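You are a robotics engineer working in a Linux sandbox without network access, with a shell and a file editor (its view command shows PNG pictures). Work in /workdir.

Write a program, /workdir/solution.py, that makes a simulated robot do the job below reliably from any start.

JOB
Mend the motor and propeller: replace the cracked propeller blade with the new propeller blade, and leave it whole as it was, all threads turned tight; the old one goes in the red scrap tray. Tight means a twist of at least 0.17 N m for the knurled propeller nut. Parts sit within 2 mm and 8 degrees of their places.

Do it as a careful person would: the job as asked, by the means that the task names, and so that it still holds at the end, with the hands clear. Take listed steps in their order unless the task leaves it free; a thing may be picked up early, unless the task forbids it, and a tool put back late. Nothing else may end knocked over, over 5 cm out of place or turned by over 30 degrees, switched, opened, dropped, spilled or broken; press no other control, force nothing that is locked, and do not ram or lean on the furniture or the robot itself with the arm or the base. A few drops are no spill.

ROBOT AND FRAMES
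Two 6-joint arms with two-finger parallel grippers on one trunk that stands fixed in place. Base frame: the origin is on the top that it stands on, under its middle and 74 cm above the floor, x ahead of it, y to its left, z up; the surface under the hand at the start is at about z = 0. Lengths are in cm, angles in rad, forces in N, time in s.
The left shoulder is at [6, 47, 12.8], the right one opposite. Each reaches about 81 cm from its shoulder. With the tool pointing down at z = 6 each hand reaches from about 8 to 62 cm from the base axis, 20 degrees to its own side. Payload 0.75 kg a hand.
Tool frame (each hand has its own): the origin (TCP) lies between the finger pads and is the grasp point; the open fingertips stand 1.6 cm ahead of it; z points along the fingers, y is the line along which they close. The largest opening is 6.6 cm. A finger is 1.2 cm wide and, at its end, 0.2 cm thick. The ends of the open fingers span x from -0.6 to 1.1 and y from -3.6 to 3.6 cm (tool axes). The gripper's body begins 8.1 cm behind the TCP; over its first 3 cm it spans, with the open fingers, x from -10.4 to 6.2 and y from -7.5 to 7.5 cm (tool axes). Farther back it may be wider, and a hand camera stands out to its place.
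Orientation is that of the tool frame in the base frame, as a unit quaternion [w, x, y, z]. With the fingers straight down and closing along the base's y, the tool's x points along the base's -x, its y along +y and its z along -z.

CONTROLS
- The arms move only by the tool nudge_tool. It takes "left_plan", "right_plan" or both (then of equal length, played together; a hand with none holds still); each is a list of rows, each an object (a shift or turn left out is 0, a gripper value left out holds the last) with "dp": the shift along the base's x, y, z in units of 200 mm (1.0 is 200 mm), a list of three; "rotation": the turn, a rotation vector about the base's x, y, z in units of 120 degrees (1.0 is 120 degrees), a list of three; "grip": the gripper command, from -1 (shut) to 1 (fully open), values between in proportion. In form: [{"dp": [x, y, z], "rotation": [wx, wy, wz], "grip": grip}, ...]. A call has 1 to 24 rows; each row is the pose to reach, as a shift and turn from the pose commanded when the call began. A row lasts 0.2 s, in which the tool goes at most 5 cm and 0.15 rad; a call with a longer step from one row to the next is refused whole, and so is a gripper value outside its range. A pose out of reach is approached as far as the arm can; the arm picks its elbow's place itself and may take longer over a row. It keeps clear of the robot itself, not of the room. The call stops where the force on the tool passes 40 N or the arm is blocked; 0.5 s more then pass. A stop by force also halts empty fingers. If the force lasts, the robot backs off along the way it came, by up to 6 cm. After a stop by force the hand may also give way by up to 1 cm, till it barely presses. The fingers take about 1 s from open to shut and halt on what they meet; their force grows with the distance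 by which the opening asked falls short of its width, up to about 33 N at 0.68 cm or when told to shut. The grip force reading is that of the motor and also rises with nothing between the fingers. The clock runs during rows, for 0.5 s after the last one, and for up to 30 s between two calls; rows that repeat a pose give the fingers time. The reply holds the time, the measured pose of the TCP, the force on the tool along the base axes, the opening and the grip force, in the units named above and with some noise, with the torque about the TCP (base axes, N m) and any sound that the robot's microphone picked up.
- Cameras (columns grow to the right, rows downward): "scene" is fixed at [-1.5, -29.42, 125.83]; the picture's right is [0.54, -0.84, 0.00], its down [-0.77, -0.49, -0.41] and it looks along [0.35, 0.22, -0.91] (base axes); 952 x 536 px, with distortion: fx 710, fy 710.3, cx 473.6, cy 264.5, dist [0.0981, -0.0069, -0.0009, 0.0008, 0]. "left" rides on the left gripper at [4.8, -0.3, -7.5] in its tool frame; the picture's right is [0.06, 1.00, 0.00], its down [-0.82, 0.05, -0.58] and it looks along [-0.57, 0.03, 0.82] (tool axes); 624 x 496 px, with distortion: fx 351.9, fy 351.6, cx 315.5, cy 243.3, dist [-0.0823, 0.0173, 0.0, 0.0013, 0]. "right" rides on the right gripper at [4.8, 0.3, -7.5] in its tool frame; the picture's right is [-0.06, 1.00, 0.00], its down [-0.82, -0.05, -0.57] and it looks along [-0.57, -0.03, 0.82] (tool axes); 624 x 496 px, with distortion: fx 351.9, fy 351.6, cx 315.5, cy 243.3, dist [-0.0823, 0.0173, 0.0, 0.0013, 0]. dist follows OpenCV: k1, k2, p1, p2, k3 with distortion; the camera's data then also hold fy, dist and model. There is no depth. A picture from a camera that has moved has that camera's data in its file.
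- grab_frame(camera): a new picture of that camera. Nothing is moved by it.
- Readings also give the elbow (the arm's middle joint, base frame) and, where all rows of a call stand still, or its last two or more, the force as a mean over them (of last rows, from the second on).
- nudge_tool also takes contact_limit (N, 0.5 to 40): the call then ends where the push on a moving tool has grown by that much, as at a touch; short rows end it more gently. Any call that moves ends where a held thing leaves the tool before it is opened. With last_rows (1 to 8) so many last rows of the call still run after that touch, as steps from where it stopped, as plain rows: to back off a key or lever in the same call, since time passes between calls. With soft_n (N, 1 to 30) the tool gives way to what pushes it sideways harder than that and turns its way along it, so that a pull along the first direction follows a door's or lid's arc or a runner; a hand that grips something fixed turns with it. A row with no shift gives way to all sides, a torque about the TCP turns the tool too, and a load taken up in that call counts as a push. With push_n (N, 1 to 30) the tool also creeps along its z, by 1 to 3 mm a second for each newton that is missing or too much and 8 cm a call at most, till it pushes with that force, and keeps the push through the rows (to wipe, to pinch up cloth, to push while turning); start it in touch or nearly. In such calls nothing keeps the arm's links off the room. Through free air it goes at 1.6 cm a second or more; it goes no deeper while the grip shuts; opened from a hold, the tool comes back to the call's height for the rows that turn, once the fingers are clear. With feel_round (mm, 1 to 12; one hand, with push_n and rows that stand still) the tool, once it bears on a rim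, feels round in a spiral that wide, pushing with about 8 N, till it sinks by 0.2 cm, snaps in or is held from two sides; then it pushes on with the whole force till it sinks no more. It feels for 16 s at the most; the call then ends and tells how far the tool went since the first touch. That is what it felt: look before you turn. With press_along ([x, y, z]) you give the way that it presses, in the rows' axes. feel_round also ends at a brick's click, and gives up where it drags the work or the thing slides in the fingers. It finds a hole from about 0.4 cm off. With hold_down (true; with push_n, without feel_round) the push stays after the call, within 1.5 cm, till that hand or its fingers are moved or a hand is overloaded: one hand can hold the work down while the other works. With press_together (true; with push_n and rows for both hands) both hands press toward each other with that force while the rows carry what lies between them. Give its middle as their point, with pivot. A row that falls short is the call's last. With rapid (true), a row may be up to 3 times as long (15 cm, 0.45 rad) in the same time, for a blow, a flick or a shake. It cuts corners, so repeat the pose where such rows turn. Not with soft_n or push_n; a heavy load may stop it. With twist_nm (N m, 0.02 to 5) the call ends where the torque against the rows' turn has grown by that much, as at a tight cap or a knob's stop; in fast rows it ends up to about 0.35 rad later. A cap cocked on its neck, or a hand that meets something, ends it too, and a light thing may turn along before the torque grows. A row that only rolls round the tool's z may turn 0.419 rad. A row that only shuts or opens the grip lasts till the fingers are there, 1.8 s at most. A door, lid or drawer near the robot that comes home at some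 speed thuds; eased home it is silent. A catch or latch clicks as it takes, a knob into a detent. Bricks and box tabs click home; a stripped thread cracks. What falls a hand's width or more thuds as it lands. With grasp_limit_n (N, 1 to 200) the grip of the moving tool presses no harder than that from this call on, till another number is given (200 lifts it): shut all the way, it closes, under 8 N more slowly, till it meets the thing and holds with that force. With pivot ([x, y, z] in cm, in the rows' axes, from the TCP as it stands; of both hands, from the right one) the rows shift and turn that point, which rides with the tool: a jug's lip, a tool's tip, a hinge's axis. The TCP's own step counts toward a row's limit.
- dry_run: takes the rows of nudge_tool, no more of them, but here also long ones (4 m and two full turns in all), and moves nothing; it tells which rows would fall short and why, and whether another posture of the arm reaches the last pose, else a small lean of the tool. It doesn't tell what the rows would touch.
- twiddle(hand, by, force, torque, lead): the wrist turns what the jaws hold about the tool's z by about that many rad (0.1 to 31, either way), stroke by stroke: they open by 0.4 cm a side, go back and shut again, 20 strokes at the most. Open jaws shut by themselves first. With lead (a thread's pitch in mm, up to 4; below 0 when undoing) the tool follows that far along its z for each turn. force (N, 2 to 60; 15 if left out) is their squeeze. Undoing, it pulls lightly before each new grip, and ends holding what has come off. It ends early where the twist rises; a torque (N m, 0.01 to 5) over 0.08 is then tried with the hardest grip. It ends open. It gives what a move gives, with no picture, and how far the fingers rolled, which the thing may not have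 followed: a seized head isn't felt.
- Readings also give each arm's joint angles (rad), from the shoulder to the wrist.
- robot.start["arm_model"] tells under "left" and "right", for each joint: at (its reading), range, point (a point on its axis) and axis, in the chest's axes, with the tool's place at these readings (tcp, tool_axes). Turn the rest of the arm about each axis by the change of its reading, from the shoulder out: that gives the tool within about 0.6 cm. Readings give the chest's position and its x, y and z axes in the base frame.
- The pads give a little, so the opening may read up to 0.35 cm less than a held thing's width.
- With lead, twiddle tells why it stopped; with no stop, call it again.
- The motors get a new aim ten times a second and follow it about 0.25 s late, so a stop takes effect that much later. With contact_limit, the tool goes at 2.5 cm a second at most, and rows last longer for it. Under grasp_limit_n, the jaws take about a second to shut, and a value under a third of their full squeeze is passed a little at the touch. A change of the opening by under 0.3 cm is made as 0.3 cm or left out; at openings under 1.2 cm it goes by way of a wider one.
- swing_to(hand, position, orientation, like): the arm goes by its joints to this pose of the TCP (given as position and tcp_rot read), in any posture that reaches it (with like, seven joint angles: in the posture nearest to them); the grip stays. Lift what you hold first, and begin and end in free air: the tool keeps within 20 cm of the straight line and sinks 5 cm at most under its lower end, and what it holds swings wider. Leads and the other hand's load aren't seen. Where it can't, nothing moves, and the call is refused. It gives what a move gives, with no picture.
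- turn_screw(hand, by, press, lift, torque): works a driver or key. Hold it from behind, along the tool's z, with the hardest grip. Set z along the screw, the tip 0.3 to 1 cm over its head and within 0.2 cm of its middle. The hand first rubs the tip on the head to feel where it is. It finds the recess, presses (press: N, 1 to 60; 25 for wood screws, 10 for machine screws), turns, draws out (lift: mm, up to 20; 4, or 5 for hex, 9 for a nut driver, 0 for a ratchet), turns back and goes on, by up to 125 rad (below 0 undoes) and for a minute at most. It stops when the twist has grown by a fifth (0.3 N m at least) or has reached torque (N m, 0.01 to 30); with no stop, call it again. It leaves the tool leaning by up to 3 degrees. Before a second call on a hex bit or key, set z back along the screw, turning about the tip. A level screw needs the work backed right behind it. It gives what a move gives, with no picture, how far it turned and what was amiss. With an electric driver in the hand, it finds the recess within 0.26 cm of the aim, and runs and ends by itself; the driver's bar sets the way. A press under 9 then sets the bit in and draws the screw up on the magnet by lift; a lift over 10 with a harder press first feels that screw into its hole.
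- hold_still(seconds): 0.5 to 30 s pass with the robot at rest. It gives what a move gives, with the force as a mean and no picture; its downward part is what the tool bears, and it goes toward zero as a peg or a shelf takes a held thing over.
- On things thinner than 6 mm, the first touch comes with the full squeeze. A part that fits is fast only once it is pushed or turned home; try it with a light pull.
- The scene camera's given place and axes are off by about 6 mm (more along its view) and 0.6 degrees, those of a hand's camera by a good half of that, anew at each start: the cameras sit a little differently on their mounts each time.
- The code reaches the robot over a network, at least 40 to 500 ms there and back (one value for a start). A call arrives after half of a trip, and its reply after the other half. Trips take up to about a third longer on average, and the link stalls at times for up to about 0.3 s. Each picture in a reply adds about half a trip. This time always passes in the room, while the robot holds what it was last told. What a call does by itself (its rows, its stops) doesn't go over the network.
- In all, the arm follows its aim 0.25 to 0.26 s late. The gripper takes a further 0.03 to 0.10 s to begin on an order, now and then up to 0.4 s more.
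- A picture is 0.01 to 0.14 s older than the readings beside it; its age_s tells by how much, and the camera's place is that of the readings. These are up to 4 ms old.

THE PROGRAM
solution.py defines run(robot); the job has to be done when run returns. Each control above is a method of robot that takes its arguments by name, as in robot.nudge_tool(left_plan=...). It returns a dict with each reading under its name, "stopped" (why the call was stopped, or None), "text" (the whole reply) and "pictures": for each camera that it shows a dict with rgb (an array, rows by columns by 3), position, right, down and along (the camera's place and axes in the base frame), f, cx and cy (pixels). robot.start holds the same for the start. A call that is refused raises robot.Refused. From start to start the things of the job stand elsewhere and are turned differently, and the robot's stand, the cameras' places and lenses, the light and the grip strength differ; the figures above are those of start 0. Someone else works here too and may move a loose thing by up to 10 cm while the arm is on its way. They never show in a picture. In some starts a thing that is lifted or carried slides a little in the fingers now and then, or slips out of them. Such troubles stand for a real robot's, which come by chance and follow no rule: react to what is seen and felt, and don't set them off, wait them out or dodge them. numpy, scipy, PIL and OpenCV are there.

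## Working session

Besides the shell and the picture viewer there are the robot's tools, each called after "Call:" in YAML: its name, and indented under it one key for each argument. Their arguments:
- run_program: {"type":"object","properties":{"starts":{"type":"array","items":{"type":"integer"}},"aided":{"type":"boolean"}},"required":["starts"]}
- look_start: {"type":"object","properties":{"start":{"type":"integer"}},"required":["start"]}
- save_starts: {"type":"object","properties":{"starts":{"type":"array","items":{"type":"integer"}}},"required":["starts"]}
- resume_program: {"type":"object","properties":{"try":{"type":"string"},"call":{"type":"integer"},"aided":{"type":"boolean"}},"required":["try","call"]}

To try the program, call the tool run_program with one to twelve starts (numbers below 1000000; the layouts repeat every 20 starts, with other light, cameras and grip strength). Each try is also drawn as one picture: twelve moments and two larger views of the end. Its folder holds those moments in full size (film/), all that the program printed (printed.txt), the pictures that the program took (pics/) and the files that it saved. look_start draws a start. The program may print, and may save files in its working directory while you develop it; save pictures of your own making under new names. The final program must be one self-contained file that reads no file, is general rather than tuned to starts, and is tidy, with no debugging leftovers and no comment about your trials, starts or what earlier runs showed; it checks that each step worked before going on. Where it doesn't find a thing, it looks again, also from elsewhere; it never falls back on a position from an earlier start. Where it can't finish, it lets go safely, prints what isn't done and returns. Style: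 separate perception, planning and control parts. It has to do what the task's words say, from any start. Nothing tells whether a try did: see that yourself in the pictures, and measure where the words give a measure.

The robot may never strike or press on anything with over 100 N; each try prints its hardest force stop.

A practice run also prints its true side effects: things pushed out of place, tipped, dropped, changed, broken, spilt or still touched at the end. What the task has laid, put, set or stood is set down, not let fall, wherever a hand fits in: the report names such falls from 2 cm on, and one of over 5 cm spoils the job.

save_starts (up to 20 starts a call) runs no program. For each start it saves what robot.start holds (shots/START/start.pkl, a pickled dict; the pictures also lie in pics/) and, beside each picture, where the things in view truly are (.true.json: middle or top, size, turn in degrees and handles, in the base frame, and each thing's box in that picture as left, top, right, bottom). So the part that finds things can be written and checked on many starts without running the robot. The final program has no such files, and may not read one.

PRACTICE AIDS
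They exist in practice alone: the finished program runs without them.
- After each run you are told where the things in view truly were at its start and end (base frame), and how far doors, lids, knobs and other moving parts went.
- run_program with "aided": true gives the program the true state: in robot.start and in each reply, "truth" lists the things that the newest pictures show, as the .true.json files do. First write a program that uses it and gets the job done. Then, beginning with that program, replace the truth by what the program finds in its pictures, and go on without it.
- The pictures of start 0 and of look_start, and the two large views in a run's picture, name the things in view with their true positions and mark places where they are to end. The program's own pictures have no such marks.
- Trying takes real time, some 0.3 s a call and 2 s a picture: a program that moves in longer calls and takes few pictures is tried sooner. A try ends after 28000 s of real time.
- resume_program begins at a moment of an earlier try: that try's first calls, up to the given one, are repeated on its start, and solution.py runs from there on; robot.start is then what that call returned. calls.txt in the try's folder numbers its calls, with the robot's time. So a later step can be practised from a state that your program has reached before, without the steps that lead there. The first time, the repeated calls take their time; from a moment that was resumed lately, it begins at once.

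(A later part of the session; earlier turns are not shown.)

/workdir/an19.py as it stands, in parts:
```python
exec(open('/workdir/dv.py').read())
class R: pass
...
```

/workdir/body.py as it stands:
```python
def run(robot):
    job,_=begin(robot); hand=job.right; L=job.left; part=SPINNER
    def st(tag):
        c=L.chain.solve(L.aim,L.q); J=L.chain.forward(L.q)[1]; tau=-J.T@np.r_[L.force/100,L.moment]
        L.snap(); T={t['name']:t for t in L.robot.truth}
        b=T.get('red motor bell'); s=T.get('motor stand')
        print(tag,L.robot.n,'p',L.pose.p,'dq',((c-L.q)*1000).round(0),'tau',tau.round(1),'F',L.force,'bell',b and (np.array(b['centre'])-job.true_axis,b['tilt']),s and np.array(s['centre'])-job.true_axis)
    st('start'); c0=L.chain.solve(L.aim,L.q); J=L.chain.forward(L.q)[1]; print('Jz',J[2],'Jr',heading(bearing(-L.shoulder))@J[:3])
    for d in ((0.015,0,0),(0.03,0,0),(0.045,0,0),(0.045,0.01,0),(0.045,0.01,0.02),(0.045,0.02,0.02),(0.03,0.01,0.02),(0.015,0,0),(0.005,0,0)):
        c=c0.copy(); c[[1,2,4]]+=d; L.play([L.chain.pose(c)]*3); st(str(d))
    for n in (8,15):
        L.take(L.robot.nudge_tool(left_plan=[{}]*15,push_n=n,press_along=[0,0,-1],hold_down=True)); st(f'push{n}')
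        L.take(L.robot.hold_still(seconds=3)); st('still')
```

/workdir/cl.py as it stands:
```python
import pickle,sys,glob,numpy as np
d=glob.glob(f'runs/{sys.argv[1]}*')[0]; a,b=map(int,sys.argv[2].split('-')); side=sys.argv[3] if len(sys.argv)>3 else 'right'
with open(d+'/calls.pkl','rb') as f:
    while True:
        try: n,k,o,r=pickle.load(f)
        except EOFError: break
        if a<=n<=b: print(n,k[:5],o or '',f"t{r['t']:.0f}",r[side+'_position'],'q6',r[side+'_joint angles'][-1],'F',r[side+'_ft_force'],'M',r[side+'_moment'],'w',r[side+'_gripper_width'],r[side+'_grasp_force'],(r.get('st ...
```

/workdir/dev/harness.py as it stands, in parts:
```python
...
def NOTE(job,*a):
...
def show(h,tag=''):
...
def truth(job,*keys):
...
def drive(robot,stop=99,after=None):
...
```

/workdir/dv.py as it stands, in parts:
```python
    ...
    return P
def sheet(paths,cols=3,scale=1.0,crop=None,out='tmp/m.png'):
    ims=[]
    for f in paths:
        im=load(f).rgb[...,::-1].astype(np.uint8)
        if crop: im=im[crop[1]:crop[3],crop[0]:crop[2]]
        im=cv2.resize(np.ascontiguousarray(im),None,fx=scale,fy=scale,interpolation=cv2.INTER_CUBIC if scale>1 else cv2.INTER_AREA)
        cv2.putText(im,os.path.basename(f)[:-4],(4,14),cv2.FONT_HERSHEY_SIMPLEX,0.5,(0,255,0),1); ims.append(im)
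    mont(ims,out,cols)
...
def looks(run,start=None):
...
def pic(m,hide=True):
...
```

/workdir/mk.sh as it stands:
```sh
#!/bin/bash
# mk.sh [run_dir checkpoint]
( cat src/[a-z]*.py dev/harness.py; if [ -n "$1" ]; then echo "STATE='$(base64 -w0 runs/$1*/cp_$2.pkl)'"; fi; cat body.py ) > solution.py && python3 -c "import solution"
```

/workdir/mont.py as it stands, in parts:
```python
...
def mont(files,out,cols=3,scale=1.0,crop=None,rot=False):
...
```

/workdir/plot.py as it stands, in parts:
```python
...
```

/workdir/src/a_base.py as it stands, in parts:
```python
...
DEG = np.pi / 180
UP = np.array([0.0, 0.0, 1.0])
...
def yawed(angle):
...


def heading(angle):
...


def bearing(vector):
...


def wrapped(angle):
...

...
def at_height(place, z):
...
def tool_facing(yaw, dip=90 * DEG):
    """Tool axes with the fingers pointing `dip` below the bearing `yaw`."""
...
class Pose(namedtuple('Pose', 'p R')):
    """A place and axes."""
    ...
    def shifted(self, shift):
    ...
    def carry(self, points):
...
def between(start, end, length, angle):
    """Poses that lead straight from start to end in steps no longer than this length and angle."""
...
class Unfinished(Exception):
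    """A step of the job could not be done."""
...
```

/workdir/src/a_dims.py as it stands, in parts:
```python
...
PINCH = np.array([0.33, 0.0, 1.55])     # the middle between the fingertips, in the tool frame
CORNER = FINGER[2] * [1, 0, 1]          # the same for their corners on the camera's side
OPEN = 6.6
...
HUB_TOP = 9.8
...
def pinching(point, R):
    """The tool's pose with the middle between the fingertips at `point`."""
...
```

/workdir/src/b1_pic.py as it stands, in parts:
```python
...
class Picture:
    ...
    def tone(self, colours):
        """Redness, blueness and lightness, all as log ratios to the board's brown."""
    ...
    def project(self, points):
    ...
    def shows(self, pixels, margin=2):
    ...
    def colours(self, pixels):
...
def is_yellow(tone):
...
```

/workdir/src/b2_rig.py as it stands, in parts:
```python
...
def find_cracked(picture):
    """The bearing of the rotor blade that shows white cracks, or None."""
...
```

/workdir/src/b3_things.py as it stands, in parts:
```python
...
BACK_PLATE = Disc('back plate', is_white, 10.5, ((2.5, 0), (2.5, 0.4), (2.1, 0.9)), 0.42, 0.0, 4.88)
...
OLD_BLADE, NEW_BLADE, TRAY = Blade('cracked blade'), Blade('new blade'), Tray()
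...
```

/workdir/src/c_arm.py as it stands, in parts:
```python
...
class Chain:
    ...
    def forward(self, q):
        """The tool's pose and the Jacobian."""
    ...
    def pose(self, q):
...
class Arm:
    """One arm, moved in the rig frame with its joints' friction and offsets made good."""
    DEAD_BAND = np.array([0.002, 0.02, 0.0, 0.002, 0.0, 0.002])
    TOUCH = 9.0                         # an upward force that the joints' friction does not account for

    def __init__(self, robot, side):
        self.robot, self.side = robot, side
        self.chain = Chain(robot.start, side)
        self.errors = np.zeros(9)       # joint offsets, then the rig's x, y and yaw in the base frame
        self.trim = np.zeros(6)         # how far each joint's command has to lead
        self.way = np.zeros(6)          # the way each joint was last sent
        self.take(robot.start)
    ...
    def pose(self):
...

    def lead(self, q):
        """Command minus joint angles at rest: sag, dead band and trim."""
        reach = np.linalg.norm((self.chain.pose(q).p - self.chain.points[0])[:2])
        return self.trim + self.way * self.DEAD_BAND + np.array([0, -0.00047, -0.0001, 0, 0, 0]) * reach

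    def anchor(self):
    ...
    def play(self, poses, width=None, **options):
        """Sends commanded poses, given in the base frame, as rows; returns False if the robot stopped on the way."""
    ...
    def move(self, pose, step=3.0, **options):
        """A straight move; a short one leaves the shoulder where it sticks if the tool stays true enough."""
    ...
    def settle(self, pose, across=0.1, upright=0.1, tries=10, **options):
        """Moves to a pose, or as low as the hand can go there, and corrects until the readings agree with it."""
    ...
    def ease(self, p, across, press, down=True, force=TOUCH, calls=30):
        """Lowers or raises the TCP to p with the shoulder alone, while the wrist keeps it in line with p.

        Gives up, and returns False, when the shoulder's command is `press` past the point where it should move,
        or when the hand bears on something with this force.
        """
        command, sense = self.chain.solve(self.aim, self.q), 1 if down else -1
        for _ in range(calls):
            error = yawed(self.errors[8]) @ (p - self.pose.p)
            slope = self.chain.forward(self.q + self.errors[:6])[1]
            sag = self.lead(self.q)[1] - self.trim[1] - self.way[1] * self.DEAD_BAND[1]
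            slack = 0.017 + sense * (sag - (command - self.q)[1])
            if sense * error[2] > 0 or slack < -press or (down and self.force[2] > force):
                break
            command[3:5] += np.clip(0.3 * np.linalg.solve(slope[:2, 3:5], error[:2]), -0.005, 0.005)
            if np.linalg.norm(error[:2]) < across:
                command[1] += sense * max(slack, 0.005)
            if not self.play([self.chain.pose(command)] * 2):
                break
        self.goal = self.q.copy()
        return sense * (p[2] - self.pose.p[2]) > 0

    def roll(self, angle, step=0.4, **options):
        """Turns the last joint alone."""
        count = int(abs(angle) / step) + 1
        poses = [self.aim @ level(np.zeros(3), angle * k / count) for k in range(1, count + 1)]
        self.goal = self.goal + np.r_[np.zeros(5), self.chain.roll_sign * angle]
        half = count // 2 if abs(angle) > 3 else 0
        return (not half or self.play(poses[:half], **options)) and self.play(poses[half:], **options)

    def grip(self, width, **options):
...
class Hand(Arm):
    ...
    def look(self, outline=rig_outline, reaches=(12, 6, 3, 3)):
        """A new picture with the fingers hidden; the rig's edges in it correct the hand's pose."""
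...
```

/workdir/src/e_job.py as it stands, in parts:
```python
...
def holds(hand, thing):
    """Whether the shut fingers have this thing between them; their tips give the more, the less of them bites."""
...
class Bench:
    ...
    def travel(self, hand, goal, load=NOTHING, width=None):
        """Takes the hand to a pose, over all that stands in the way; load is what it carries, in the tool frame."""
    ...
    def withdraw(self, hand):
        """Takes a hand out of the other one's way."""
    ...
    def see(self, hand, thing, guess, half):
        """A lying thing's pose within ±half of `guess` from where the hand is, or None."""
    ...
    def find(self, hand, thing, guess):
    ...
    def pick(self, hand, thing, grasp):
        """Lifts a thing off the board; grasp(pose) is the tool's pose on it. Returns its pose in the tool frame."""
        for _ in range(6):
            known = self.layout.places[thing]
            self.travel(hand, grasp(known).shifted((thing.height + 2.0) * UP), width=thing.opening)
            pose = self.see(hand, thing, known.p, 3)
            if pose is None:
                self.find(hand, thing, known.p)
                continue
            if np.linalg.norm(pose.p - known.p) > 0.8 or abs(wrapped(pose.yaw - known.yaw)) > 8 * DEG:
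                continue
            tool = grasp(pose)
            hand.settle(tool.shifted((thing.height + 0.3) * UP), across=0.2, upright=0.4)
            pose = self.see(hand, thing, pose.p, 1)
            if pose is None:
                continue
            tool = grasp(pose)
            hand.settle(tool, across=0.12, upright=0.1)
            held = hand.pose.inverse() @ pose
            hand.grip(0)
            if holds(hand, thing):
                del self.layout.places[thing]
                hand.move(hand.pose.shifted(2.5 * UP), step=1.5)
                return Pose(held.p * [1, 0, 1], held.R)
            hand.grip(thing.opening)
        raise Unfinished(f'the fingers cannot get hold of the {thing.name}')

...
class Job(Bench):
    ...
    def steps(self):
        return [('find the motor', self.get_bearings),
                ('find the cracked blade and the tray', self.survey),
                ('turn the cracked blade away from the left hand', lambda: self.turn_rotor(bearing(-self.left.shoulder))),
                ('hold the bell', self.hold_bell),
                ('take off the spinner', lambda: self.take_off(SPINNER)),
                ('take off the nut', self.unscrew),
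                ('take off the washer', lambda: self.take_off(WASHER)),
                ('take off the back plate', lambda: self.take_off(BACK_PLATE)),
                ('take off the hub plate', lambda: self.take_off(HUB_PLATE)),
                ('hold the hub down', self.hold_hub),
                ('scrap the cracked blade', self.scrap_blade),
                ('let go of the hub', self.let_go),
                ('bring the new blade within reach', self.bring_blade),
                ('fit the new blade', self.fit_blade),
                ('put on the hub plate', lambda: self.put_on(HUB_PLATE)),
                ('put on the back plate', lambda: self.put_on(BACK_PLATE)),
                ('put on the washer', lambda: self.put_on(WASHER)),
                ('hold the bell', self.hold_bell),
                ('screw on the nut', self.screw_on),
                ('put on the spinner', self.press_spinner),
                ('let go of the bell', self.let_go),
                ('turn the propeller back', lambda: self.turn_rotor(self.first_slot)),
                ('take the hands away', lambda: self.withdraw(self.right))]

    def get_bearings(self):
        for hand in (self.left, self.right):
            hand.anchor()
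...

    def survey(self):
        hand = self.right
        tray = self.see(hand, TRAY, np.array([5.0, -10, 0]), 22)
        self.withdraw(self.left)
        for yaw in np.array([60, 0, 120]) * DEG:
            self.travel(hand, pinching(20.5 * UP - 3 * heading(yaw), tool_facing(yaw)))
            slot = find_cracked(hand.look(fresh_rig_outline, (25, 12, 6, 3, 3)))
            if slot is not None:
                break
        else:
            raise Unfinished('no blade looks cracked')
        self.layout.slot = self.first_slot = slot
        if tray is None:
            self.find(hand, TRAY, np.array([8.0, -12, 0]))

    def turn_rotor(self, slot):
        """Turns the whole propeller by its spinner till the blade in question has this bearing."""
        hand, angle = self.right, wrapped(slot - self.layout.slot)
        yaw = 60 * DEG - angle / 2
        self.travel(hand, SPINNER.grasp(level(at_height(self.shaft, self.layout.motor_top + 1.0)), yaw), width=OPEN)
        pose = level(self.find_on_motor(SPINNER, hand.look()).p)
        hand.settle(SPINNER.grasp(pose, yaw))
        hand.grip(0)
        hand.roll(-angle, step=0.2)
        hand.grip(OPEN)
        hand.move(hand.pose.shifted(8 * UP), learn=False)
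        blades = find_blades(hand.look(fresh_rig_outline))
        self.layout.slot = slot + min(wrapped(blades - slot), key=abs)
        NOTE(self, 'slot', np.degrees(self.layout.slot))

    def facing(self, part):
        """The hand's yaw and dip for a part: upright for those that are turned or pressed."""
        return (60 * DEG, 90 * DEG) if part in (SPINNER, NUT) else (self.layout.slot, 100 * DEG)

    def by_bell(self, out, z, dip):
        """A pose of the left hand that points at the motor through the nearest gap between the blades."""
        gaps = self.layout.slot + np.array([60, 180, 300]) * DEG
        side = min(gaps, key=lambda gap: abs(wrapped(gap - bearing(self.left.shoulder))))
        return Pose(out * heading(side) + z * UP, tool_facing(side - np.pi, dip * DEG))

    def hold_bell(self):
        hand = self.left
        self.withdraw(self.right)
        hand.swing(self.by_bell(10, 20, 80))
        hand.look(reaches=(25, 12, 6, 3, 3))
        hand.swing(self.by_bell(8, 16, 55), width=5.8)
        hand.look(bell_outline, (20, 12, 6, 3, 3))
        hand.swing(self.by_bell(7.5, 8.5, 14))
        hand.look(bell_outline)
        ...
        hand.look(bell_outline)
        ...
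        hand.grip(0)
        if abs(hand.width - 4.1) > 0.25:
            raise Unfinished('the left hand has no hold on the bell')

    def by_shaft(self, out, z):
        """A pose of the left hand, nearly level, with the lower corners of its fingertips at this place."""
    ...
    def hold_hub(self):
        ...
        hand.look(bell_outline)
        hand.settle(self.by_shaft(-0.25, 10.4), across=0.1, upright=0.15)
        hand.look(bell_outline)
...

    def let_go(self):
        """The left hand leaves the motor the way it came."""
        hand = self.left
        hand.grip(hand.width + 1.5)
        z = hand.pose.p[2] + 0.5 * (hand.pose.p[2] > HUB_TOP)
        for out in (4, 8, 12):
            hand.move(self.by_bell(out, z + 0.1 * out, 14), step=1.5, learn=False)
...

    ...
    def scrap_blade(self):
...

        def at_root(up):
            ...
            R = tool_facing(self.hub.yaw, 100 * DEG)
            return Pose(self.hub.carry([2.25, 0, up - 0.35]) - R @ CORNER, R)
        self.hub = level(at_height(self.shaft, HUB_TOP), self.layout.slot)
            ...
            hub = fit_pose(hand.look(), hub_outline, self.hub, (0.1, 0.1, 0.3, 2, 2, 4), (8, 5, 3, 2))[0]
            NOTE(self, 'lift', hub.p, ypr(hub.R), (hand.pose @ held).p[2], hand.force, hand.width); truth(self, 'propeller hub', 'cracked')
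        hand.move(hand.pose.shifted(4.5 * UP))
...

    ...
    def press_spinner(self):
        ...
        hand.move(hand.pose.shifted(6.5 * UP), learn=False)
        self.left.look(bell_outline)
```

```bash
cd /workdir && cat > ed.py <<'EOF'
def sub(f,a,b,n=1):
    f='src/'+f+'.py'; s=open(f).read(); assert s.count(a)>=1,(f,a); open(f,'w').write(s.replace(a,b) if n==0 else s.replace(a,b,n))
def rep(f,a,b,new):
    f='src/'+f+'.py'; s=open(f).read(); i=s.index(a); j=s.index(b,i+1) if b else len(s); open(f,'w').write(s[:i]+new+s[j:])
EOF
python3 - <<'EOF'
from ed import *
sub('c_arm','''    TOUCH = 9.0 ''','''    STIFFNESS = np.repeat([25000.0, 11000.0], 3)    # N cm a radian
    TOUCH = 9.0 ''')
sub('c_arm','''    def lead(self, q):
        """Command minus joint angles at rest: sag, dead band and trim."""
        reach = np.linalg.norm((self.chain.pose(q).p - self.chain.points[0])[:2])
        return self.trim + self.way * self.DEAD_BAND + np.array([0, -0.00047, -0.0001, 0, 0, 0]) * reach
''','''    def sag(self, q):
        """The part of the command that bears the arm's weight."""
        return np.array([0, -0.00047, -0.0001, 0, 0, 0]) * np.linalg.norm((self.chain.pose(q).p - self.chain.points[0])[:2])

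    def lead(self, q):
        """Command minus joint angles at rest."""
        return self.sag(q) + self.way * self.DEAD_BAND + self.trim
''')
sub('c_arm','''            sag = self.lead(self.q)[1] - self.trim[1] - self.way[1] * self.DEAD_BAND[1]
            slack = 0.017 + sense * (sag - (command - self.q)[1])
''','''            slack = 0.017 + sense * (self.sag(self.q) + self.q - command)[1]
''')
sub('c_arm','''    def roll(self''','''    def bear_down(self, force):
        """Presses straight down, with about this force, on the fixed thing that the hand holds."""
        command = self.q + self.sag(self.q) - force * self.chain.forward(self.q)[1][2] / self.STIFFNESS
        command[1] += 0.014 * (force > 0)
        self.play(between(self.aim, self.chain.pose(command), 1.0, 0.1))

    def roll(self''')
rep('e_job',"                ('turn the cracked blade away","                ('hold the bell'","""                ('turn the cracked blade away from the left hand', self.present_blade),
""")
rep('e_job',"                ('put on the spinner'","                ('take the hands away'","""                ('let go of the bell', self.let_go),
                ('turn the propeller back', lambda: self.turn_rotor(self.first_slot)),
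                ('put on the spinner', self.press_spinner),
""")
rep('e_job','    def survey(self)','    def facing(','''    def survey(self):
        hand = self.right
        tray = self.see(hand, TRAY, np.array([5.0, -10, 0]), 22)
        self.withdraw(self.left)
        self.first_slot = self.find_slot()
        if tray is None:
            self.find(hand, TRAY, np.array([8.0, -12, 0]))

    def find_slot(self):
        """Looks down on the whole propeller for the bearing of the cracked blade."""
        for yaw in np.array([60, 0, 120]) * DEG:
            self.travel(self.right, pinching(20.5 * UP - 3 * heading(yaw), tool_facing(yaw)), width=OPEN)
            slot = find_cracked(self.right.look(fresh_rig_outline, (25, 12, 6, 3, 3)))
            if slot is not None:
                self.layout.slot = slot
                return slot
        raise Unfinished('no blade looks cracked')

    def present_blade(self):
        wanted = bearing(-self.left.shoulder)
        for _ in range(3):
            self.turn_rotor(wanted)
            if abs(wrapped(self.find_slot() - wanted)) < 12 * DEG:
                return
        raise Unfinished('the propeller does not turn')

    def turn_rotor(self, slot):
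        """Turns the whole propeller by the rim of its back plate till the blade in question has this bearing."""
        hand, angle = self.right, wrapped(slot - self.layout.slot)
        over = lambda z: Pose(at_height(self.shaft, z + PINCH[2]), tool_facing(60 * DEG - angle / 2))
        self.travel(hand, over(self.layout.motor_top + 1.5), width=OPEN)
        hand.look()
        hand.settle(over(BACK_PLATE.seat + 0.1))
        hand.grip(0)
        hand.roll(-angle, step=0.2)
        hand.grip(OPEN)
        hand.move(hand.pose.shifted(7 * UP), learn=False)
        self.layout.slot = slot

''')
sub('e_job','''            raise Unfinished('the left hand has no hold on the bell')
''','''            raise Unfinished('the left hand has no hold on the bell')
        hand.bear_down(17); show(hand)
''')
sub('e_job','''        hand = self.left
        hand.grip(5.8)
        hand.move(self.by_bell(5.8''','''        hand = self.left
        hand.bear_down(0)
        hand.grip(5.8)
        hand.move(self.by_bell(5.8''')
sub('e_job','''        hand.grip(0)
        hand.look(bell_outline); show(hand)''','''        hand.grip(0)
        hand.bear_down(10)
        hand.look(bell_outline); show(hand)''')
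sub('e_job','''        hand.grip(hand.width + 1.5)
''','''        self.withdraw(self.right)
        hand.bear_down(0)
        hand.grip(hand.width + 1.5)
''')
sub('e_job',"        self.left.look(bell_outline)\n","")
sub('e_job','''        hand = self.left
        self.withdraw(self.right)
        self.find(hand, NEW''','''        hand = self.left
        self.find(hand, NEW''')
open('body.py','w').write('''def run(robot):
    drive(robot,12,lambda job,k: k in (2,5,10,11) and truth(job,'ller blade','propeller hub','bell'))
''')
EOF
sed -i 's/        if .centre. in t and any(k in t\[.name.\] for k in keys): o+=f" | {t\[.name.\].replace(.propeller .,..)\[-12:\]}/        if "centre" in t and any(k in t["name"] for k in keys): o+=f" | {t['"'"'name'"'"'].replace('"'"'propeller '"'"','"'"''"'"')[-7:]}/' dev/harness.py; grep -n 'o+=f' dev/harness.py; ./mk.sh
```

```text
29:        if "centre" in t and any(k in t["name"] for k in keys): o+=f" | {t['name'].replace('propeller ','')[-7:]} {np.array(t['centre'])-ax} y{t.get('yaw'):.0f} t{t.get('tilt')}"
```

Call:
run_program:
  starts: [1,2,5]
  aided: true

```text
start 1: the program ran to its end; ended at 47 s after 26 calls; force stops 0; side effects: none; picture: runs/043_start1/film.png
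truly, at the start (base frame, cm): black cross mount middle [33.0, -6.5, 4.8], turned -90.0 degrees; red motor bell middle [33.0, -6.5, 8.8], turned -90.0 degrees; silver drive collar middle [33.0, -6.5, 8.2], turned -90.0 degrees; grey propeller hub middle [33.0, -6.5, 9.2], turned -180.0 degrees; propeller blade middle [41.5, 11.4, 1.5], turned -90.0 degrees; propeller blade middle [36.1, -11.8, 9.3], turned -60.0 degrees; propeller blade middle [36.1, -1.2, 9.3], turned 60.0 degrees; white spinner back plate middle [33.0, -6.5, 10.9], turned -90.0 degrees; orange spinner middle [33.0, -6.5, 13.3], turned -90.0 degrees; cracked propeller blade middle [26.9, -6.5, 9.3], turned 180.0 degrees; red scrap tray top [35.6, -18.9, 1.6], turned -173.0 degrees; red scrap tray middle [35.6, -18.9, 2.3], turned 7.0 degrees; motor stand middle [33.0, -6.5, 3.0], turned -90.0 degrees; motor building board middle [37.0, -6.5, 0.6], turned -90.0 degrees; blue club t-shirt middle [30.1, -53.2, 5.3], its own corners (two of the hem, then the upper outer ends) [[42.1, -51.1, 5.5], [41.7, -57.6, 5.0], [33.0, -60.2, 5.1], [33.5, -46.0, 5.3]], the middle of its top edge [42.6, -53.2, 4.9], 27% lying open; motor leaflet middle [67.8, -8.3, 13.3], turned -90.0 degrees
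truly, at the end (base frame, cm): black cross mount middle [33.0, -6.5, 4.8], turned -90.0 degrees; red motor bell middle [33.0, -6.6, 8.8], turned 26.0 degrees; silver drive collar middle [33.0, -6.6, 8.2], turned 26.0 degrees; grey propeller hub middle [33.0, -6.6, 9.2], turned -64.0 degrees; propeller blade middle [41.5, 11.4, 1.5], turned -90.0 degrees; propeller blade middle [36.4, -1.5, 9.3], turned 56.0 degrees; propeller blade middle [26.9, -6.2, 9.3], turned 176.0 degrees; white spinner back plate middle [33.0, -6.6, 10.9], turned 26.0 degrees; orange spinner middle [33.0, -6.6, 13.3], turned 26.0 degrees; cracked propeller blade middle [35.7, -12.1, 9.3], turned -64.0 degrees; red scrap tray top [35.6, -18.9, 1.6], turned -173.0 degrees; motor stand middle [33.0, -6.5, 3.0], turned -90.0 degrees; motor building board middle [37.0, -6.5, 0.6], turned -90.0 degrees; red scrap tray middle [35.6, -18.9, 2.3], turned 7.0 degrees; motor leaflet middle [67.8, -8.3, 13.3], turned -90.0 degrees

[0] find the motor #0 t0 p0

[1] find the cracked blade and the tray #6 t4 p4

[2] turn the cracked blade away from the left hand #10 t14 p6
 g4.9FAILED 26 Unfinished('no blade looks cracked') drive:1569|present_blade:1192|find_slot:1186

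start 2: the program ran to its end; ended at 397 s after 263 calls; force stops 0; side effects: none; picture: runs/043_start2/film.png
truly, at the start (base frame, cm): black cross mount middle [33.0, -1.5, 4.8], turned -90.0 degrees; red motor bell middle [33.0, -1.5, 8.8], turned -90.0 degrees; silver drive collar middle [33.0, -1.5, 8.2], turned -90.0 degrees; grey propeller hub middle [33.0, -1.5, 9.2], turned 180.0 degrees; propeller blade middle [41.5, 16.4, 1.5], turned -90.0 degrees; propeller blade middle [36.1, -6.8, 9.3], turned -60.0 degrees; propeller blade middle [36.1, 3.8, 9.3], turned 60.0 degrees; blue hub plate middle [33.0, -1.5, 10.1], turned -90.0 degrees; white spinner back plate middle [33.0, -1.5, 10.9], turned -90.0 degrees; orange spinner middle [33.0, -1.5, 13.3], turned -90.0 degrees; cracked propeller blade middle [26.9, -1.5, 9.3], turned -180.0 degrees; red scrap tray top [45.5, -20.5, 1.6], turned 90.0 degrees; motor stand middle [33.0, -1.5, 3.0], turned -90.0 degrees; red scrap tray middle [45.5, -20.5, 2.3], turned -90.0 degrees; motor building board middle [37.0, -1.5, 0.6], turned -90.0 degrees; blue club t-shirt middle [30.0, -48.2, 5.3], its own corners (two of the hem, then the upper outer ends) [[42.1, -46.1, 5.5], [41.7, -52.6, 5.0], [33.0, -55.3, 5.1], [33.5, -41.0, 5.3]], the middle of its top edge [42.6, -48.2, 4.9], 27% lying open
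truly, at the end (base frame, cm): black cross mount middle [33.0, -1.4, 4.8], turned -90.0 degrees; red motor bell middle [33.0, -1.3, 8.8], turned 28.0 degrees; silver drive collar middle [33.0, -1.3, 8.2], turned 25.0 degrees; grey propeller hub middle [33.0, -1.3, 9.2], turned -66.0 degrees; propeller blade middle [41.6, 16.4, 1.5], turned -92.0 degrees; propeller blade middle [36.5, 3.7, 9.1], turned 55.0 degrees; propeller blade middle [26.9, -0.6, 9.1], turned 173.0 degrees; blue hub plate middle [23.6, -13.9, 1.6], turned 30.0 degrees; white spinner back plate middle [32.9, -20.5, 1.7], turned 29.0 degrees; brass washer middle [31.2, -27.1, 1.5], turned 29.0 degrees; knurled propeller nut middle [25.6, -20.0, 1.8], turned 101.0 degrees; orange spinner middle [23.9, -25.6, 3.7], turned 28.0 degrees; cracked propeller blade middle [45.2, -21.0, 1.9], turned 89.0 degrees; red scrap tray top [45.5, -20.5, 1.6], turned 90.0 degrees; red scrap tray middle [45.5, -20.5, 2.3], turned -90.0 degrees; blue club t-shirt middle [30.0, -48.2, 5.3], its own corners (two of the hem, then the upper outer ends) [[42.1, -46.1, 5.5], [41.7, -52.6, 5.0], [33.0, -55.3, 5.1], [33.5, -41.0, 5.3]], the middle of its top edge [42.6, -48.2, 4.9], 27% lying open

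[0] find the motor #0 t0 p0

[1] find the cracked blade and the tray #6 t3 p4

[2] turn the cracked blade away from the left hand #10 t12 p6
 g4.91   T  | or bell [0.1 0.  8.8] y28 t0 | rey hub [0.1 0.  9.2] y-62 t0 | blade [ 8.5 17.9  1.5] y-90 t5 | blade [3.3 5.2 9.3] y58 t1 | blade [-6.   0.2  9.3] y178 t1 | d blade [ 3.  -5.4  9.3] y-62 t1

[3] hold the bell #20 t30 p8
 g4.13 #35 t54 l p [-0.58  0.98  6.51] tilt [ 26.3 -49.4] F [ 0.8 -2.  17.9] M [-0.24 -0.14  0.05] w 4.13 32.9

[4] take off the spinner #35 t54 p12
 g4.89  TEXT 49 heard: pop

[5] take off the nut #59 t88 p14
 g2.38 g2.38 g2.35 g2.35 g2.32 g2.32 g2.35pull 0.9 0.01 -10.8; pull 1.3 0.03 -14.9;  g2.35pull 0.9 0.64 -3.7; pull 1.3 1.28 -4.2;    T  | or bell [0.  0.  8.8] y29 t0 | rey hub [0.  0.  9.2] y-61 t0 | blade [ 8.5 17.8  1.5] y-91 t5 | blade [3.2 5.3 9.2] y59 t3 | blade [-6.1  0.   9.2] y-179 t3 | d blade [ 3.  -5.3  9.1] y-61 t3

[6] take off the washer #128 t210 p16
 g1.67
[7] take off the back plate #149 t241 p18
 g4.89
[8] take off the hub plate #173 t274 p20
 g4.29
[9] hold the hub down #194 t304 p22
 g0.68 #220 t332 l p [-0.41  0.78 11.33] tilt [ 26.  -48.9] F [ 1.5 -4.8 10.7] M [-0.22 -0.1   0.02] w 0.68 32.9
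   220 [ 0.22 -0.38 10.07]

[10] scrap the cracked blade #220 t332 p26
 g1.08   232 lift [0.06 0.13 9.84] [-66.8  -1.3  -0.1] 9.84 [0.8 2.  2.8] 1.03
   T  | rey hub [0.  0.2 9.3] y-66 t2 | d blade [ 2.4 -5.4  9.2] y-67 t8
   236 lift [0.04 0.13 9.84] [-67.8   0.6  -0.1] 10.1 [-4.8 -3.9 -4.4] 1.03
   T  | rey hub [0.  0.2 9.3] y-68 t3 | d blade [ 2.3 -5.5  9.5] y-68 t7
   240 lift [0.06 0.14 9.81] [-65.9  -0.5   0.6] 10.95 [-1.  -2.7 -3.2] 1.03
   T  | rey hub [0.  0.2 9.2] y-66 t0 | d blade [ 2.5 -5.6 10.4] y-68 t7
   T  | or bell [0.  0.2 8.8] y29 t0 | rey hub [0.  0.2 9.2] y-65 t0 | blade [ 8.6 17.9  1.5] y-92 t5 | blade [3.4 5.3 9.1] y57 t4 | blade [-6.1  1.   9.1] y172 t4 | d blade [ 12.2 -19.5   1.9] y89 t5

[11] let go of the hub #254 t378 p32
   T  | or bell [0.  0.2 8.8] y28 t0 | rey hub [0.  0.2 9.2] y-66 t0 | blade [ 8.6 17.9  1.5] y-92 t5 | blade [3.5 5.2 9.1] y55 t4 | blade [-6.1  0.9  9.1] y173 t4 | d blade [ 12.2 -19.5   1.9] y89 t5
END #263 t396 p32

start 5: the program ran to its end; ended at 402 s after 245 calls; force stops 0; side effects: motor bell is still touched; prop blade old was dropped, not set down; picture: runs/043_start5/film.png
truly, at the start (base frame, cm): black cross mount middle [33.0, -1.5, 4.8], turned -90.0 degrees; red motor bell middle [33.0, -1.5, 8.8], turned -90.0 degrees; silver drive collar middle [33.0, -1.5, 8.2], turned -90.0 degrees; grey propeller hub middle [33.0, -1.5, 9.2], turned -180.0 degrees; propeller blade middle [41.5, 16.4, 1.5], turned -90.0 degrees; propeller blade middle [36.1, -6.8, 9.3], turned -60.0 degrees; propeller blade middle [36.1, 3.8, 9.3], turned 60.0 degrees; blue hub plate middle [33.0, -1.5, 10.1], turned -90.0 degrees; white spinner back plate middle [33.0, -1.5, 10.9], turned -90.0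 degrees; orange spinner middle [33.0, -1.5, 13.3], turned -90.0 degrees; cracked propeller blade middle [26.9, -1.5, 9.3], turned 180.0 degrees; red scrap tray top [45.8, -6.3, 1.6], turned -91.0 degrees; motor stand middle [33.0, -1.5, 3.0], turned -90.0 degrees; motor building board middle [37.0, -1.5, 0.6], turned -90.0 degrees; red scrap tray middle [45.8, -6.3, 2.3], turned 89.0 degrees; motor leaflet middle [66.2, -0.1, 13.3], turned -90.0 degrees
truly, at the end (base frame, cm): black cross mount middle [33.0, -1.4, 4.8], turned -90.0 degrees; red motor bell middle [32.9, -1.3, 8.8], turned 31.0 degrees; silver drive collar middle [32.9, -1.3, 8.2], turned 29.0 degrees; grey propeller hub middle [32.9, -1.3, 9.2], turned -63.0 degrees; propeller blade middle [41.6, 16.4, 1.5], turned -92.0 degrees; propeller blade middle [36.3, 3.8, 9.1], turned 57.0 degrees; propeller blade middle [26.8, -1.0, 9.1], turned 178.0 degrees; blue hub plate middle [23.7, -13.9, 1.6], turned 28.0 degrees; white spinner back plate middle [31.7, -20.5, 1.7], turned 30.0 degrees; brass washer middle [31.2, -27.1, 1.5], turned 27.0 degrees; knurled propeller nut middle [25.6, -19.8, 1.8], turned 99.0 degrees; orange spinner middle [23.4, -25.6, 3.7], turned 30.0 degrees; cracked propeller blade middle [36.3, -13.3, 1.5], turned -107.0 degrees; red scrap tray top [45.8, -6.2, 1.6], turned -91.0 degrees; motor stand middle [33.0, -1.4, 3.0], turned -90.0 degrees; motor building board middle [37.0, -1.4, 0.6], turned -90.0 degrees

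[0] find the motor #0 t0 p0

[1] find the cracked blade and the tray #6 t4 p4

[2] turn the cracked blade away from the left hand #10 t14 p6
 g4.9   T  | or bell [0.1 0.  8.8] y29 t0 | rey hub [0.1 0.  9.2] y-61 t0 | blade [ 8.5 17.9  1.5] y-90 t5 | blade [3.3 5.3 9.3] y59 t1 | blade [-6.   0.2  9.3] y179 t1 | d blade [ 3.1 -5.3  9.3] y-61 t1

[3] hold the bell #22 t36 p8
 g4.1 #36 t62 l p [-0.57  0.96  6.59] tilt [ 27.5 -48.8] F [ 1.9 -2.2 18.3] M [-0.39 -0.22 -0.05] w 4.1 32.6

[4] take off the spinner #36 t62 p12
 g4.9  TEXT 46 heard: pop

[5] take off the nut #55 t94 p14
 g2.39 g2.36 g2.32 g2.32 g2.32 g2.36 g2.36pull 0.9 0.06 -19.2;  g2.36pull 0.9 0.95 -5.1;    T  | or bell [-0.1  0.2  8.8] y30 t0 | rey hub [-0.1  0.1  9.2] y-60 t0 | blade [ 8.5 17.9  1.5] y-91 t5 | blade [3.  5.5 9.2] y60 t3 | blade [-6.2 -0.1  9.1] y-177 t3 | d blade [ 3.  -5.1  9.2] y-60 t3

[6] take off the washer #130 t230 p16
 g1.67
[7] take off the back plate #156 t271 p18
 g4.86
[8] take off the hub plate #174 t300 p20
 g4.29
[9] hold the hub down #195 t332 p22
 g0.68 #221 t365 l p [-0.5   0.9  11.34] tilt [ 27.  -48.5] F [ 0.4 -3.4  9.8] M [-0.36 -0.2   0.03] w 0.68 32.5
   221 [ 0.16 -0.26 10.1 ]

[10] scrap the cracked blade #221 t365 p26
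 g1.03   235 lift [0.02 0.17 9.82] [-64.5  -0.6  -0.4] 9.86 [1.4 2.7 3.8] 1.03
   T  | rey hub [0.  0.2 9.2] y-64 t1 | d blade [ 2.5 -5.3  9.1] y-66 t5
   239 lift [-0.01  0.19  9.9 ] [-63.5   1.2   0.7] 10.19 [-6.5 -6.9 -5.9] 1.03
   T  | rey hub [0.  0.2 9.4] y-64 t4 | d blade [ 2.5 -5.3  9.5] y-66 t4
   243 lift [-0.01  0.18  9.71] [-64.    1.2  -0.9] 11.17 [-3.4 -4.4 -2.5] 1.03
   T  | rey hub [0.  0.2 9.2] y-63 t0 | d blade [ 2.8 -5.3 10.5] y-66 t4
  STOP 245 stopped in row 16 (right hand): the held thing left the tool; the commanded pose is now the measured one
FAILED 245 Slipped() drive:1569|scrap_blade:1365|set_down:1117|travel:1047|swing:938|follow:920|play:897|anchor_after_stop:905
```

```bash
cd /workdir && python3 cl.py 043_start5 241-245 | cut -c1-150; python3 - <<'EOF'
exec(open('/workdir/dv.py').read())
ims=[]
for st,ns in ((1,range(20,27)),(5,range(196,246))):
    A=looks('043',st)
    for n in A:
        if n in ns:
            im=cv2.resize(pic(A[n]).rgb[...,::-1].astype(np.uint8),None,fx=.62,fy=.62,interpolation=cv2.INTER_AREA); cv2.putText(im,f'{st}:{n}',(4,14),0,0.5,(0,255,0),1); ims.append(im)
mont(ims,'tmp/m.png',4)
EOF
```

```text
241 nudge  t393 [34.94, -4.6, 11.94] q6 1.925 F [-4.2, -5.2, -3.6] M [0.1, -0.08, -0.02] w 1.03 32.5 
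242 nudge  t395 [34.91, -4.57, 12.12] q6 1.929 F [-3.4, -4.4, -2.5] M [0.15, -0.04, -0.01] w 1.03 32.7 
244 nudge  t397 [34.91, -4.57, 16.35] q6 1.937 F [-0.7, -0.5, -3.9] M [0.15, -0.05, 0.01] w 1.03 32.6 
245 nudge  t401 [41.63, -6.32, 12.71] q6 0.396 F [4.7, 5.5, 2.5] M [-0.17, 0.07, 0.05] w 0.0 25.7 stopped in row 16 (right hand): the held thing lef
```

View /workdir/tmp/m.png

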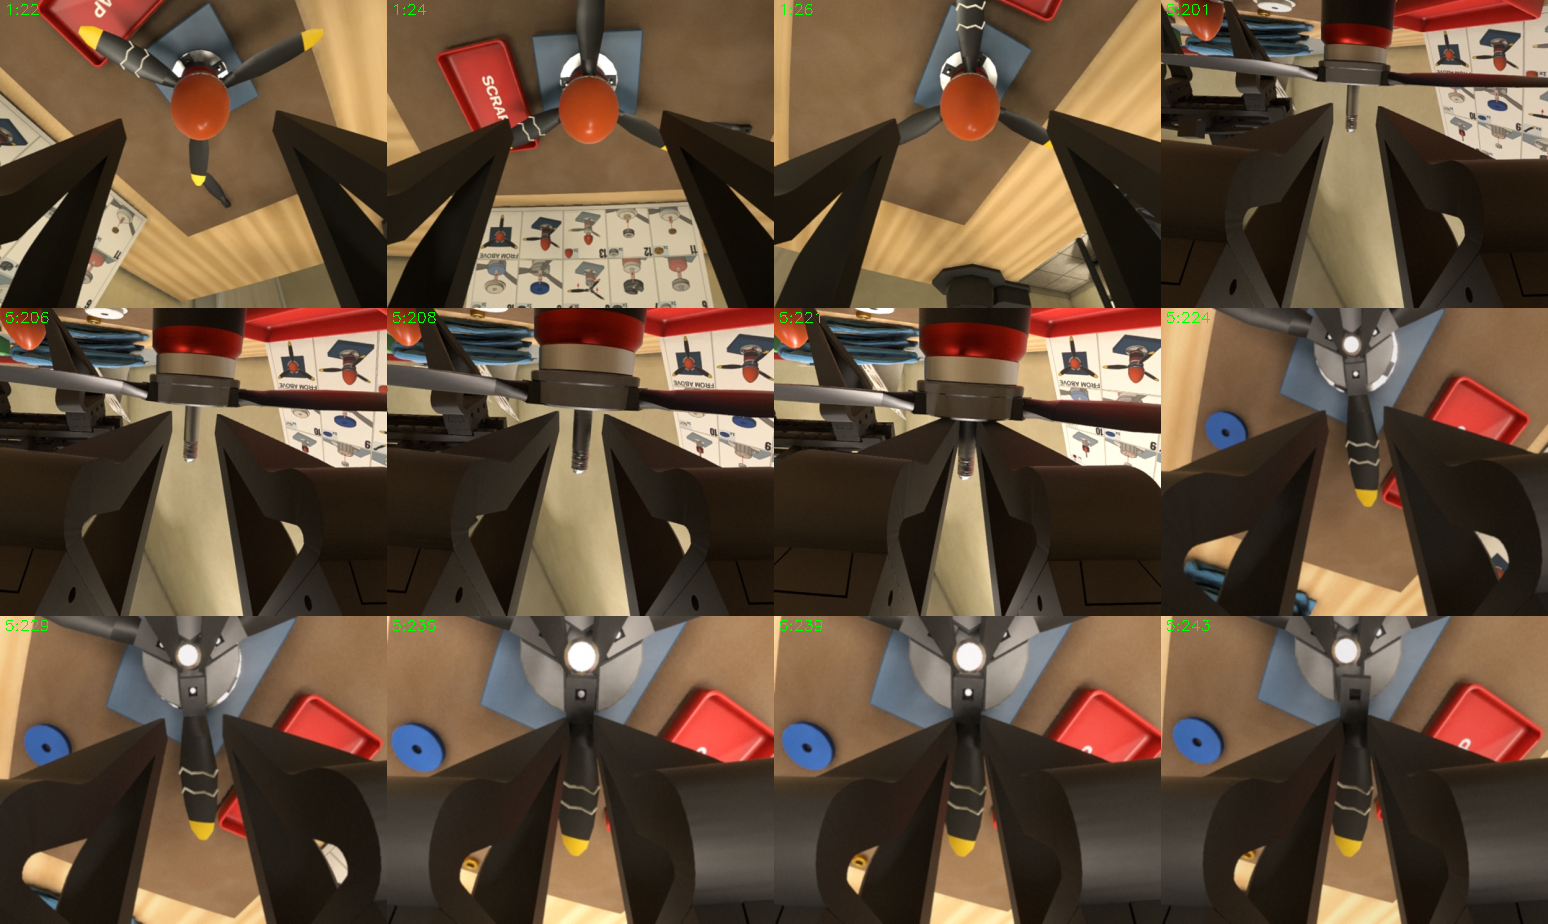

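```bash
cd /workdir && python3 - <<'EOF'
exec(open('/workdir/dv.py').read())
for run,st,ns in (('043',1,(10,22,24,26)),('043',2,(10,20)),('043',5,(10,22)),('038',3,(10,)),('038',1,(10,))):
    A=looks(run,st)
    for n in ns:
        P=pic(A[n]); fan=np.array([heading(a) for a in np.arange(360)*DEG])
        px=P.project(np.linspace(10.6,11.2,5)[:,None,None]*fan+9.4*UP)
        y=(is_yellow(P.tone(P.colours(px)))*P.shows(px)).mean(0)
        tips=np.convolve(np.tile(y.reshape(3,120).sum(0),3),np.hanning(9),'same')[120:240]
        o=[]
        for angle in (np.arange(360)*DEG)[tips.argmax()::120]:
            foil=np.stack(np.meshgrid(np.arange(3.5,9.8,0.04),np.arange(-0.6,0.6,0.04),[9.5]),-1)[:,:,0]
            pixels=P.project(foil@yawed(angle).T); light=P.tone(P.colours(pixels))[2].astype(np.float32)
            thin=cv2.morphologyEx(light,cv2.MORPH_TOPHAT,np.ones((1,13)))
            o.append((round(np.degrees(angle)),round(((thin>0.25)*P.shows(pixels)).mean(),3)))
        print(run,st,n,round(tips.max(),1),o,P.brown)
        if n==22 and st==1: print(P.tone(P.colours(px))[:,2,294:299].T,P.colours(px)[2,294:299])
EOF
python3 - <<'EOF'
from ed import *
rep('e_job',"        hand.settle(self.by_shaft(-0.25, 10.4)","    def let_go",'''        hand.settle(self.by_shaft(-0.25, 10.3), across=0.12, upright=0.15)
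        hand.grip(1.3)
        hand.bear_down(8)
        hand.grip(0)
        hand.bear_down(12)
        hand.look(bell_outline); show(hand); NOTE(self, hand.pose.carry(CORNER))

''')
sub('e_job','''        z = hand.pose.p[2] + 0.5 * (hand.pose.p[2] > HUB_TOP)
''','''        if hand.pose.p[2] > HUB_TOP:
            hand.move(hand.pose.shifted(0.8 * UP), step=0.3, learn=False)
        z = hand.pose.p[2]
''')
sub('e_job','up - 0.35]','up - 0.7]')
sub('e_job',"truth(self, 'propeller hub', 'cracked')","truth(self, 'propeller hub', 'blade')")
open('body.py','w').write('''def run(robot):
    drive(robot,12,lambda job,k: truth(job,'ller blade','propeller hub','bell'))
''')
EOF
sed -i 's/if "centre" in t and any(k in t\["name"\] for k in keys):/if "centre" in t and any(k in t["name"] for k in keys) and abs(t["centre"][1]-ax[1]-17.9)>1:/' dev/harness.py; ./mk.sh 043_start5 9
```

```text
043 1 10 11.6 [(60, np.float64(0.035)), (180, np.float64(0.123)), (300, np.float64(0.019))] [134.52 105.19  71.78]
043 1 22 11.6 [(56, np.float64(0.037)), (176, np.float64(0.024)), (296, np.float64(0.087))] [124.19  97.03  65.97]
[[-0.05 -1.41  0.74]
 [-0.08 -0.92  0.8 ]
 [-0.1  -0.67  0.83]
 [-0.12 -0.59  0.85]
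 [-0.11 -0.71  0.84]] [[246.52 201.83  31.8 ]
 [254.8  214.48  56.82]
 [254.52 220.41  75.41]
 [255.   224.18  82.94]
 [255.   221.76  73.09]]
043 1 24 0.0 [(0, np.float64(0.018)), (120, np.float64(0.0)), (240, np.float64(0.026))] [115.51  89.84  61.17]
043 1 26 0.7 [(54, np.float64(0.0)), (174, np.float64(0.036)), (294, np.float64(0.08))] [130.45 101.75  69.49]
043 2 10 11.6 [(60, np.float64(0.036)), (180, np.float64(0.104)), (300, np.float64(0.02))] [125.94 104.16  79.  ]
043 2 20 11.4 [(58, np.float64(0.029)), (178, np.float64(0.031)), (298, np.float64(0.091))] [118.39  97.56  73.59]
043 5 10 10.5 [(60, np.float64(0.03)), (180, np.float64(0.134)), (300, np.float64(0.019))] [134.01 102.24  72.33]
043 5 22 10.7 [(59, np.float64(0.024)), (179, np.float64(0.035)), (299, np.float64(0.102))] [123.65  94.65  66.96]
038 3 10 11.6 [(60, np.float64(0.028)), (180, np.float64(0.124)), (300, np.float64(0.02))] [124.92 102.81  77.56]
038 1 10 11.6 [(60, np.float64(0.034)), (180, np.float64(0.124)), (300, np.float64(0.019))] [134.55 105.18  71.8 ]
```

Call:
resume_program:
  try: "043_start5"
  call: 195
  aided: true

```text
start 5: the program ran to its end; ended at 431 s after 65 calls; force stops 0; side effects: none; picture: runs/044_start5/film.png
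truly, at the start (base frame, cm): black cross mount middle [33.0, -1.5, 4.8], turned -90.0 degrees; red motor bell middle [33.0, -1.5, 8.8], turned -90.0 degrees; silver drive collar middle [33.0, -1.5, 8.2], turned -90.0 degrees; grey propeller hub middle [33.0, -1.5, 9.2], turned -180.0 degrees; propeller blade middle [41.5, 16.4, 1.5], turned -90.0 degrees; propeller blade middle [36.1, -6.8, 9.3], turned -60.0 degrees; propeller blade middle [36.1, 3.8, 9.3], turned 60.0 degrees; blue hub plate middle [33.0, -1.5, 10.1], turned -90.0 degrees; white spinner back plate middle [33.0, -1.5, 10.9], turned -90.0 degrees; orange spinner middle [33.0, -1.5, 13.3], turned -90.0 degrees; cracked propeller blade middle [26.9, -1.5, 9.3], turned 180.0 degrees; red scrap tray top [45.8, -6.3, 1.6], turned -91.0 degrees; motor stand middle [33.0, -1.5, 3.0], turned -90.0 degrees; motor building board middle [37.0, -1.5, 0.6], turned -90.0 degrees; red scrap tray middle [45.8, -6.3, 2.3], turned 89.0 degrees; motor leaflet middle [66.2, -0.1, 13.3], turned -90.0 degrees
truly, at the end (base frame, cm): black cross mount middle [32.9, -1.4, 4.8], turned -90.0 degrees; red motor bell middle [32.9, -1.3, 8.8], turned 30.0 degrees; silver drive collar middle [33.0, -1.3, 8.2], turned 29.0 degrees; grey propeller hub middle [33.0, -1.3, 9.2], turned -61.0 degrees; propeller blade middle [41.6, 16.4, 1.5], turned -92.0 degrees; propeller blade middle [36.0, 4.0, 9.1], turned 61.0 degrees; propeller blade middle [26.9, -1.1, 9.1], turned 177.0 degrees; blue hub plate middle [23.7, -13.9, 1.6], turned 28.0 degrees; white spinner back plate middle [31.6, -20.5, 1.7], turned 30.0 degrees; brass washer middle [31.2, -27.1, 1.5], turned 27.0 degrees; knurled propeller nut middle [25.6,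 -19.8, 1.8], turned 99.0 degrees; orange spinner middle [23.4, -25.6, 3.7], turned 30.0 degrees; cracked propeller blade middle [46.0, -5.4, 1.9], turned 81.0 degrees; red scrap tray top [46.0, -6.2, 1.6], turned -91.0 degrees; blue club t-shirt middle [30.1, -48.2, 5.3], its own corners (two of the hem, then the upper outer ends) [[42.1, -46.1, 5.5], [41.7, -52.6, 5.0], [33.0, -55.2, 5.1], [33.5, -41.0, 5.3]], the middle of its top edge [42.6, -48.2, 4.9], 27% lying open; motor stand middle [33.0, -1.4, 3.0], turned -90.0 degrees

[9] hold the hub down #195 t0 p0
 g0.68 #212 t354 l p [-0.58  1.07 11.26] tilt [ 26.6 -48.3] F [ 2.5 -4.5 13. ] M [-0.24 -0.17 -0.06] w 0.68 33.2
   212 [ 0.06 -0.07  9.99]
   T  | or bell [-0.1  0.2  8.8] y30 t1 | rey hub [0.  0.2 9.2] y-60 t1 | blade [2.9 5.6 9.3] y61 t1 | blade [-6.1  0.2  9.4] y-179 t1 | d blade [ 3.1 -5.   9.1] y-60 t4

[10] scrap the cracked blade #212 t354 p3
 g1.29   228 lift [-0.02  0.24  9.74] [-59.2   1.1  -1.7] 9.91 [-7.  -8.5 -2.1] 1.29
   T  | rey hub [-0.1  0.3  9.2] y-59 t2 | blade [2.9 5.7 9.3] y61 t2 | blade [-6.2  0.2  9.4] y-179 t2 | d blade [ 3.  -5.   9.6] y-60 t1
   230 lift [-0.03  0.24  9.71] [-59.4   0.1  -1.7] 10.36 [-3.7 -4.2 -2.6] 1.29
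   T  | rey hub [-0.1  0.3  9.2] y-59 t2 | blade [2.9 5.7 9.3] y61 t2 | blade [-6.2  0.2  9.4] y-179 t2 | d blade [ 3.  -5.  10.1] y-60 t1
   234 lift [-0.05  0.25  9.77] [-59.3  -0.3  -0.1] 11.16 [-3.2 -4.4 -3.5] 1.29
   T  | rey hub [-0.1  0.3  9.2] y-59 t2 | blade [2.9 5.7 9.3] y61 t2 | blade [-6.2  0.2  9.4] y-179 t2 | d blade [ 3.  -5.  10.9] y-60 t2
   T  | or bell [-0.1  0.3  8.8] y30 t2 | rey hub [-0.1  0.4  9.2] y-59 t2 | blade [2.9 5.7 9.3] y61 t2 | blade [-6.2  0.3  9.3] y-179 t2 | d blade [13.  -3.9  1.9] y81 t5

[11] let go of the hub #249 t407 p9
   T  | or bell [-0.1  0.2  8.8] y30 t0 | rey hub [0.  0.2 9.2] y-61 t0 | blade [3.  5.5 9.1] y61 t4 | blade [-6.1  0.4  9.1] y177 t4 | d blade [13.  -3.9  1.9] y81 t5
END #260 t430 p9
```

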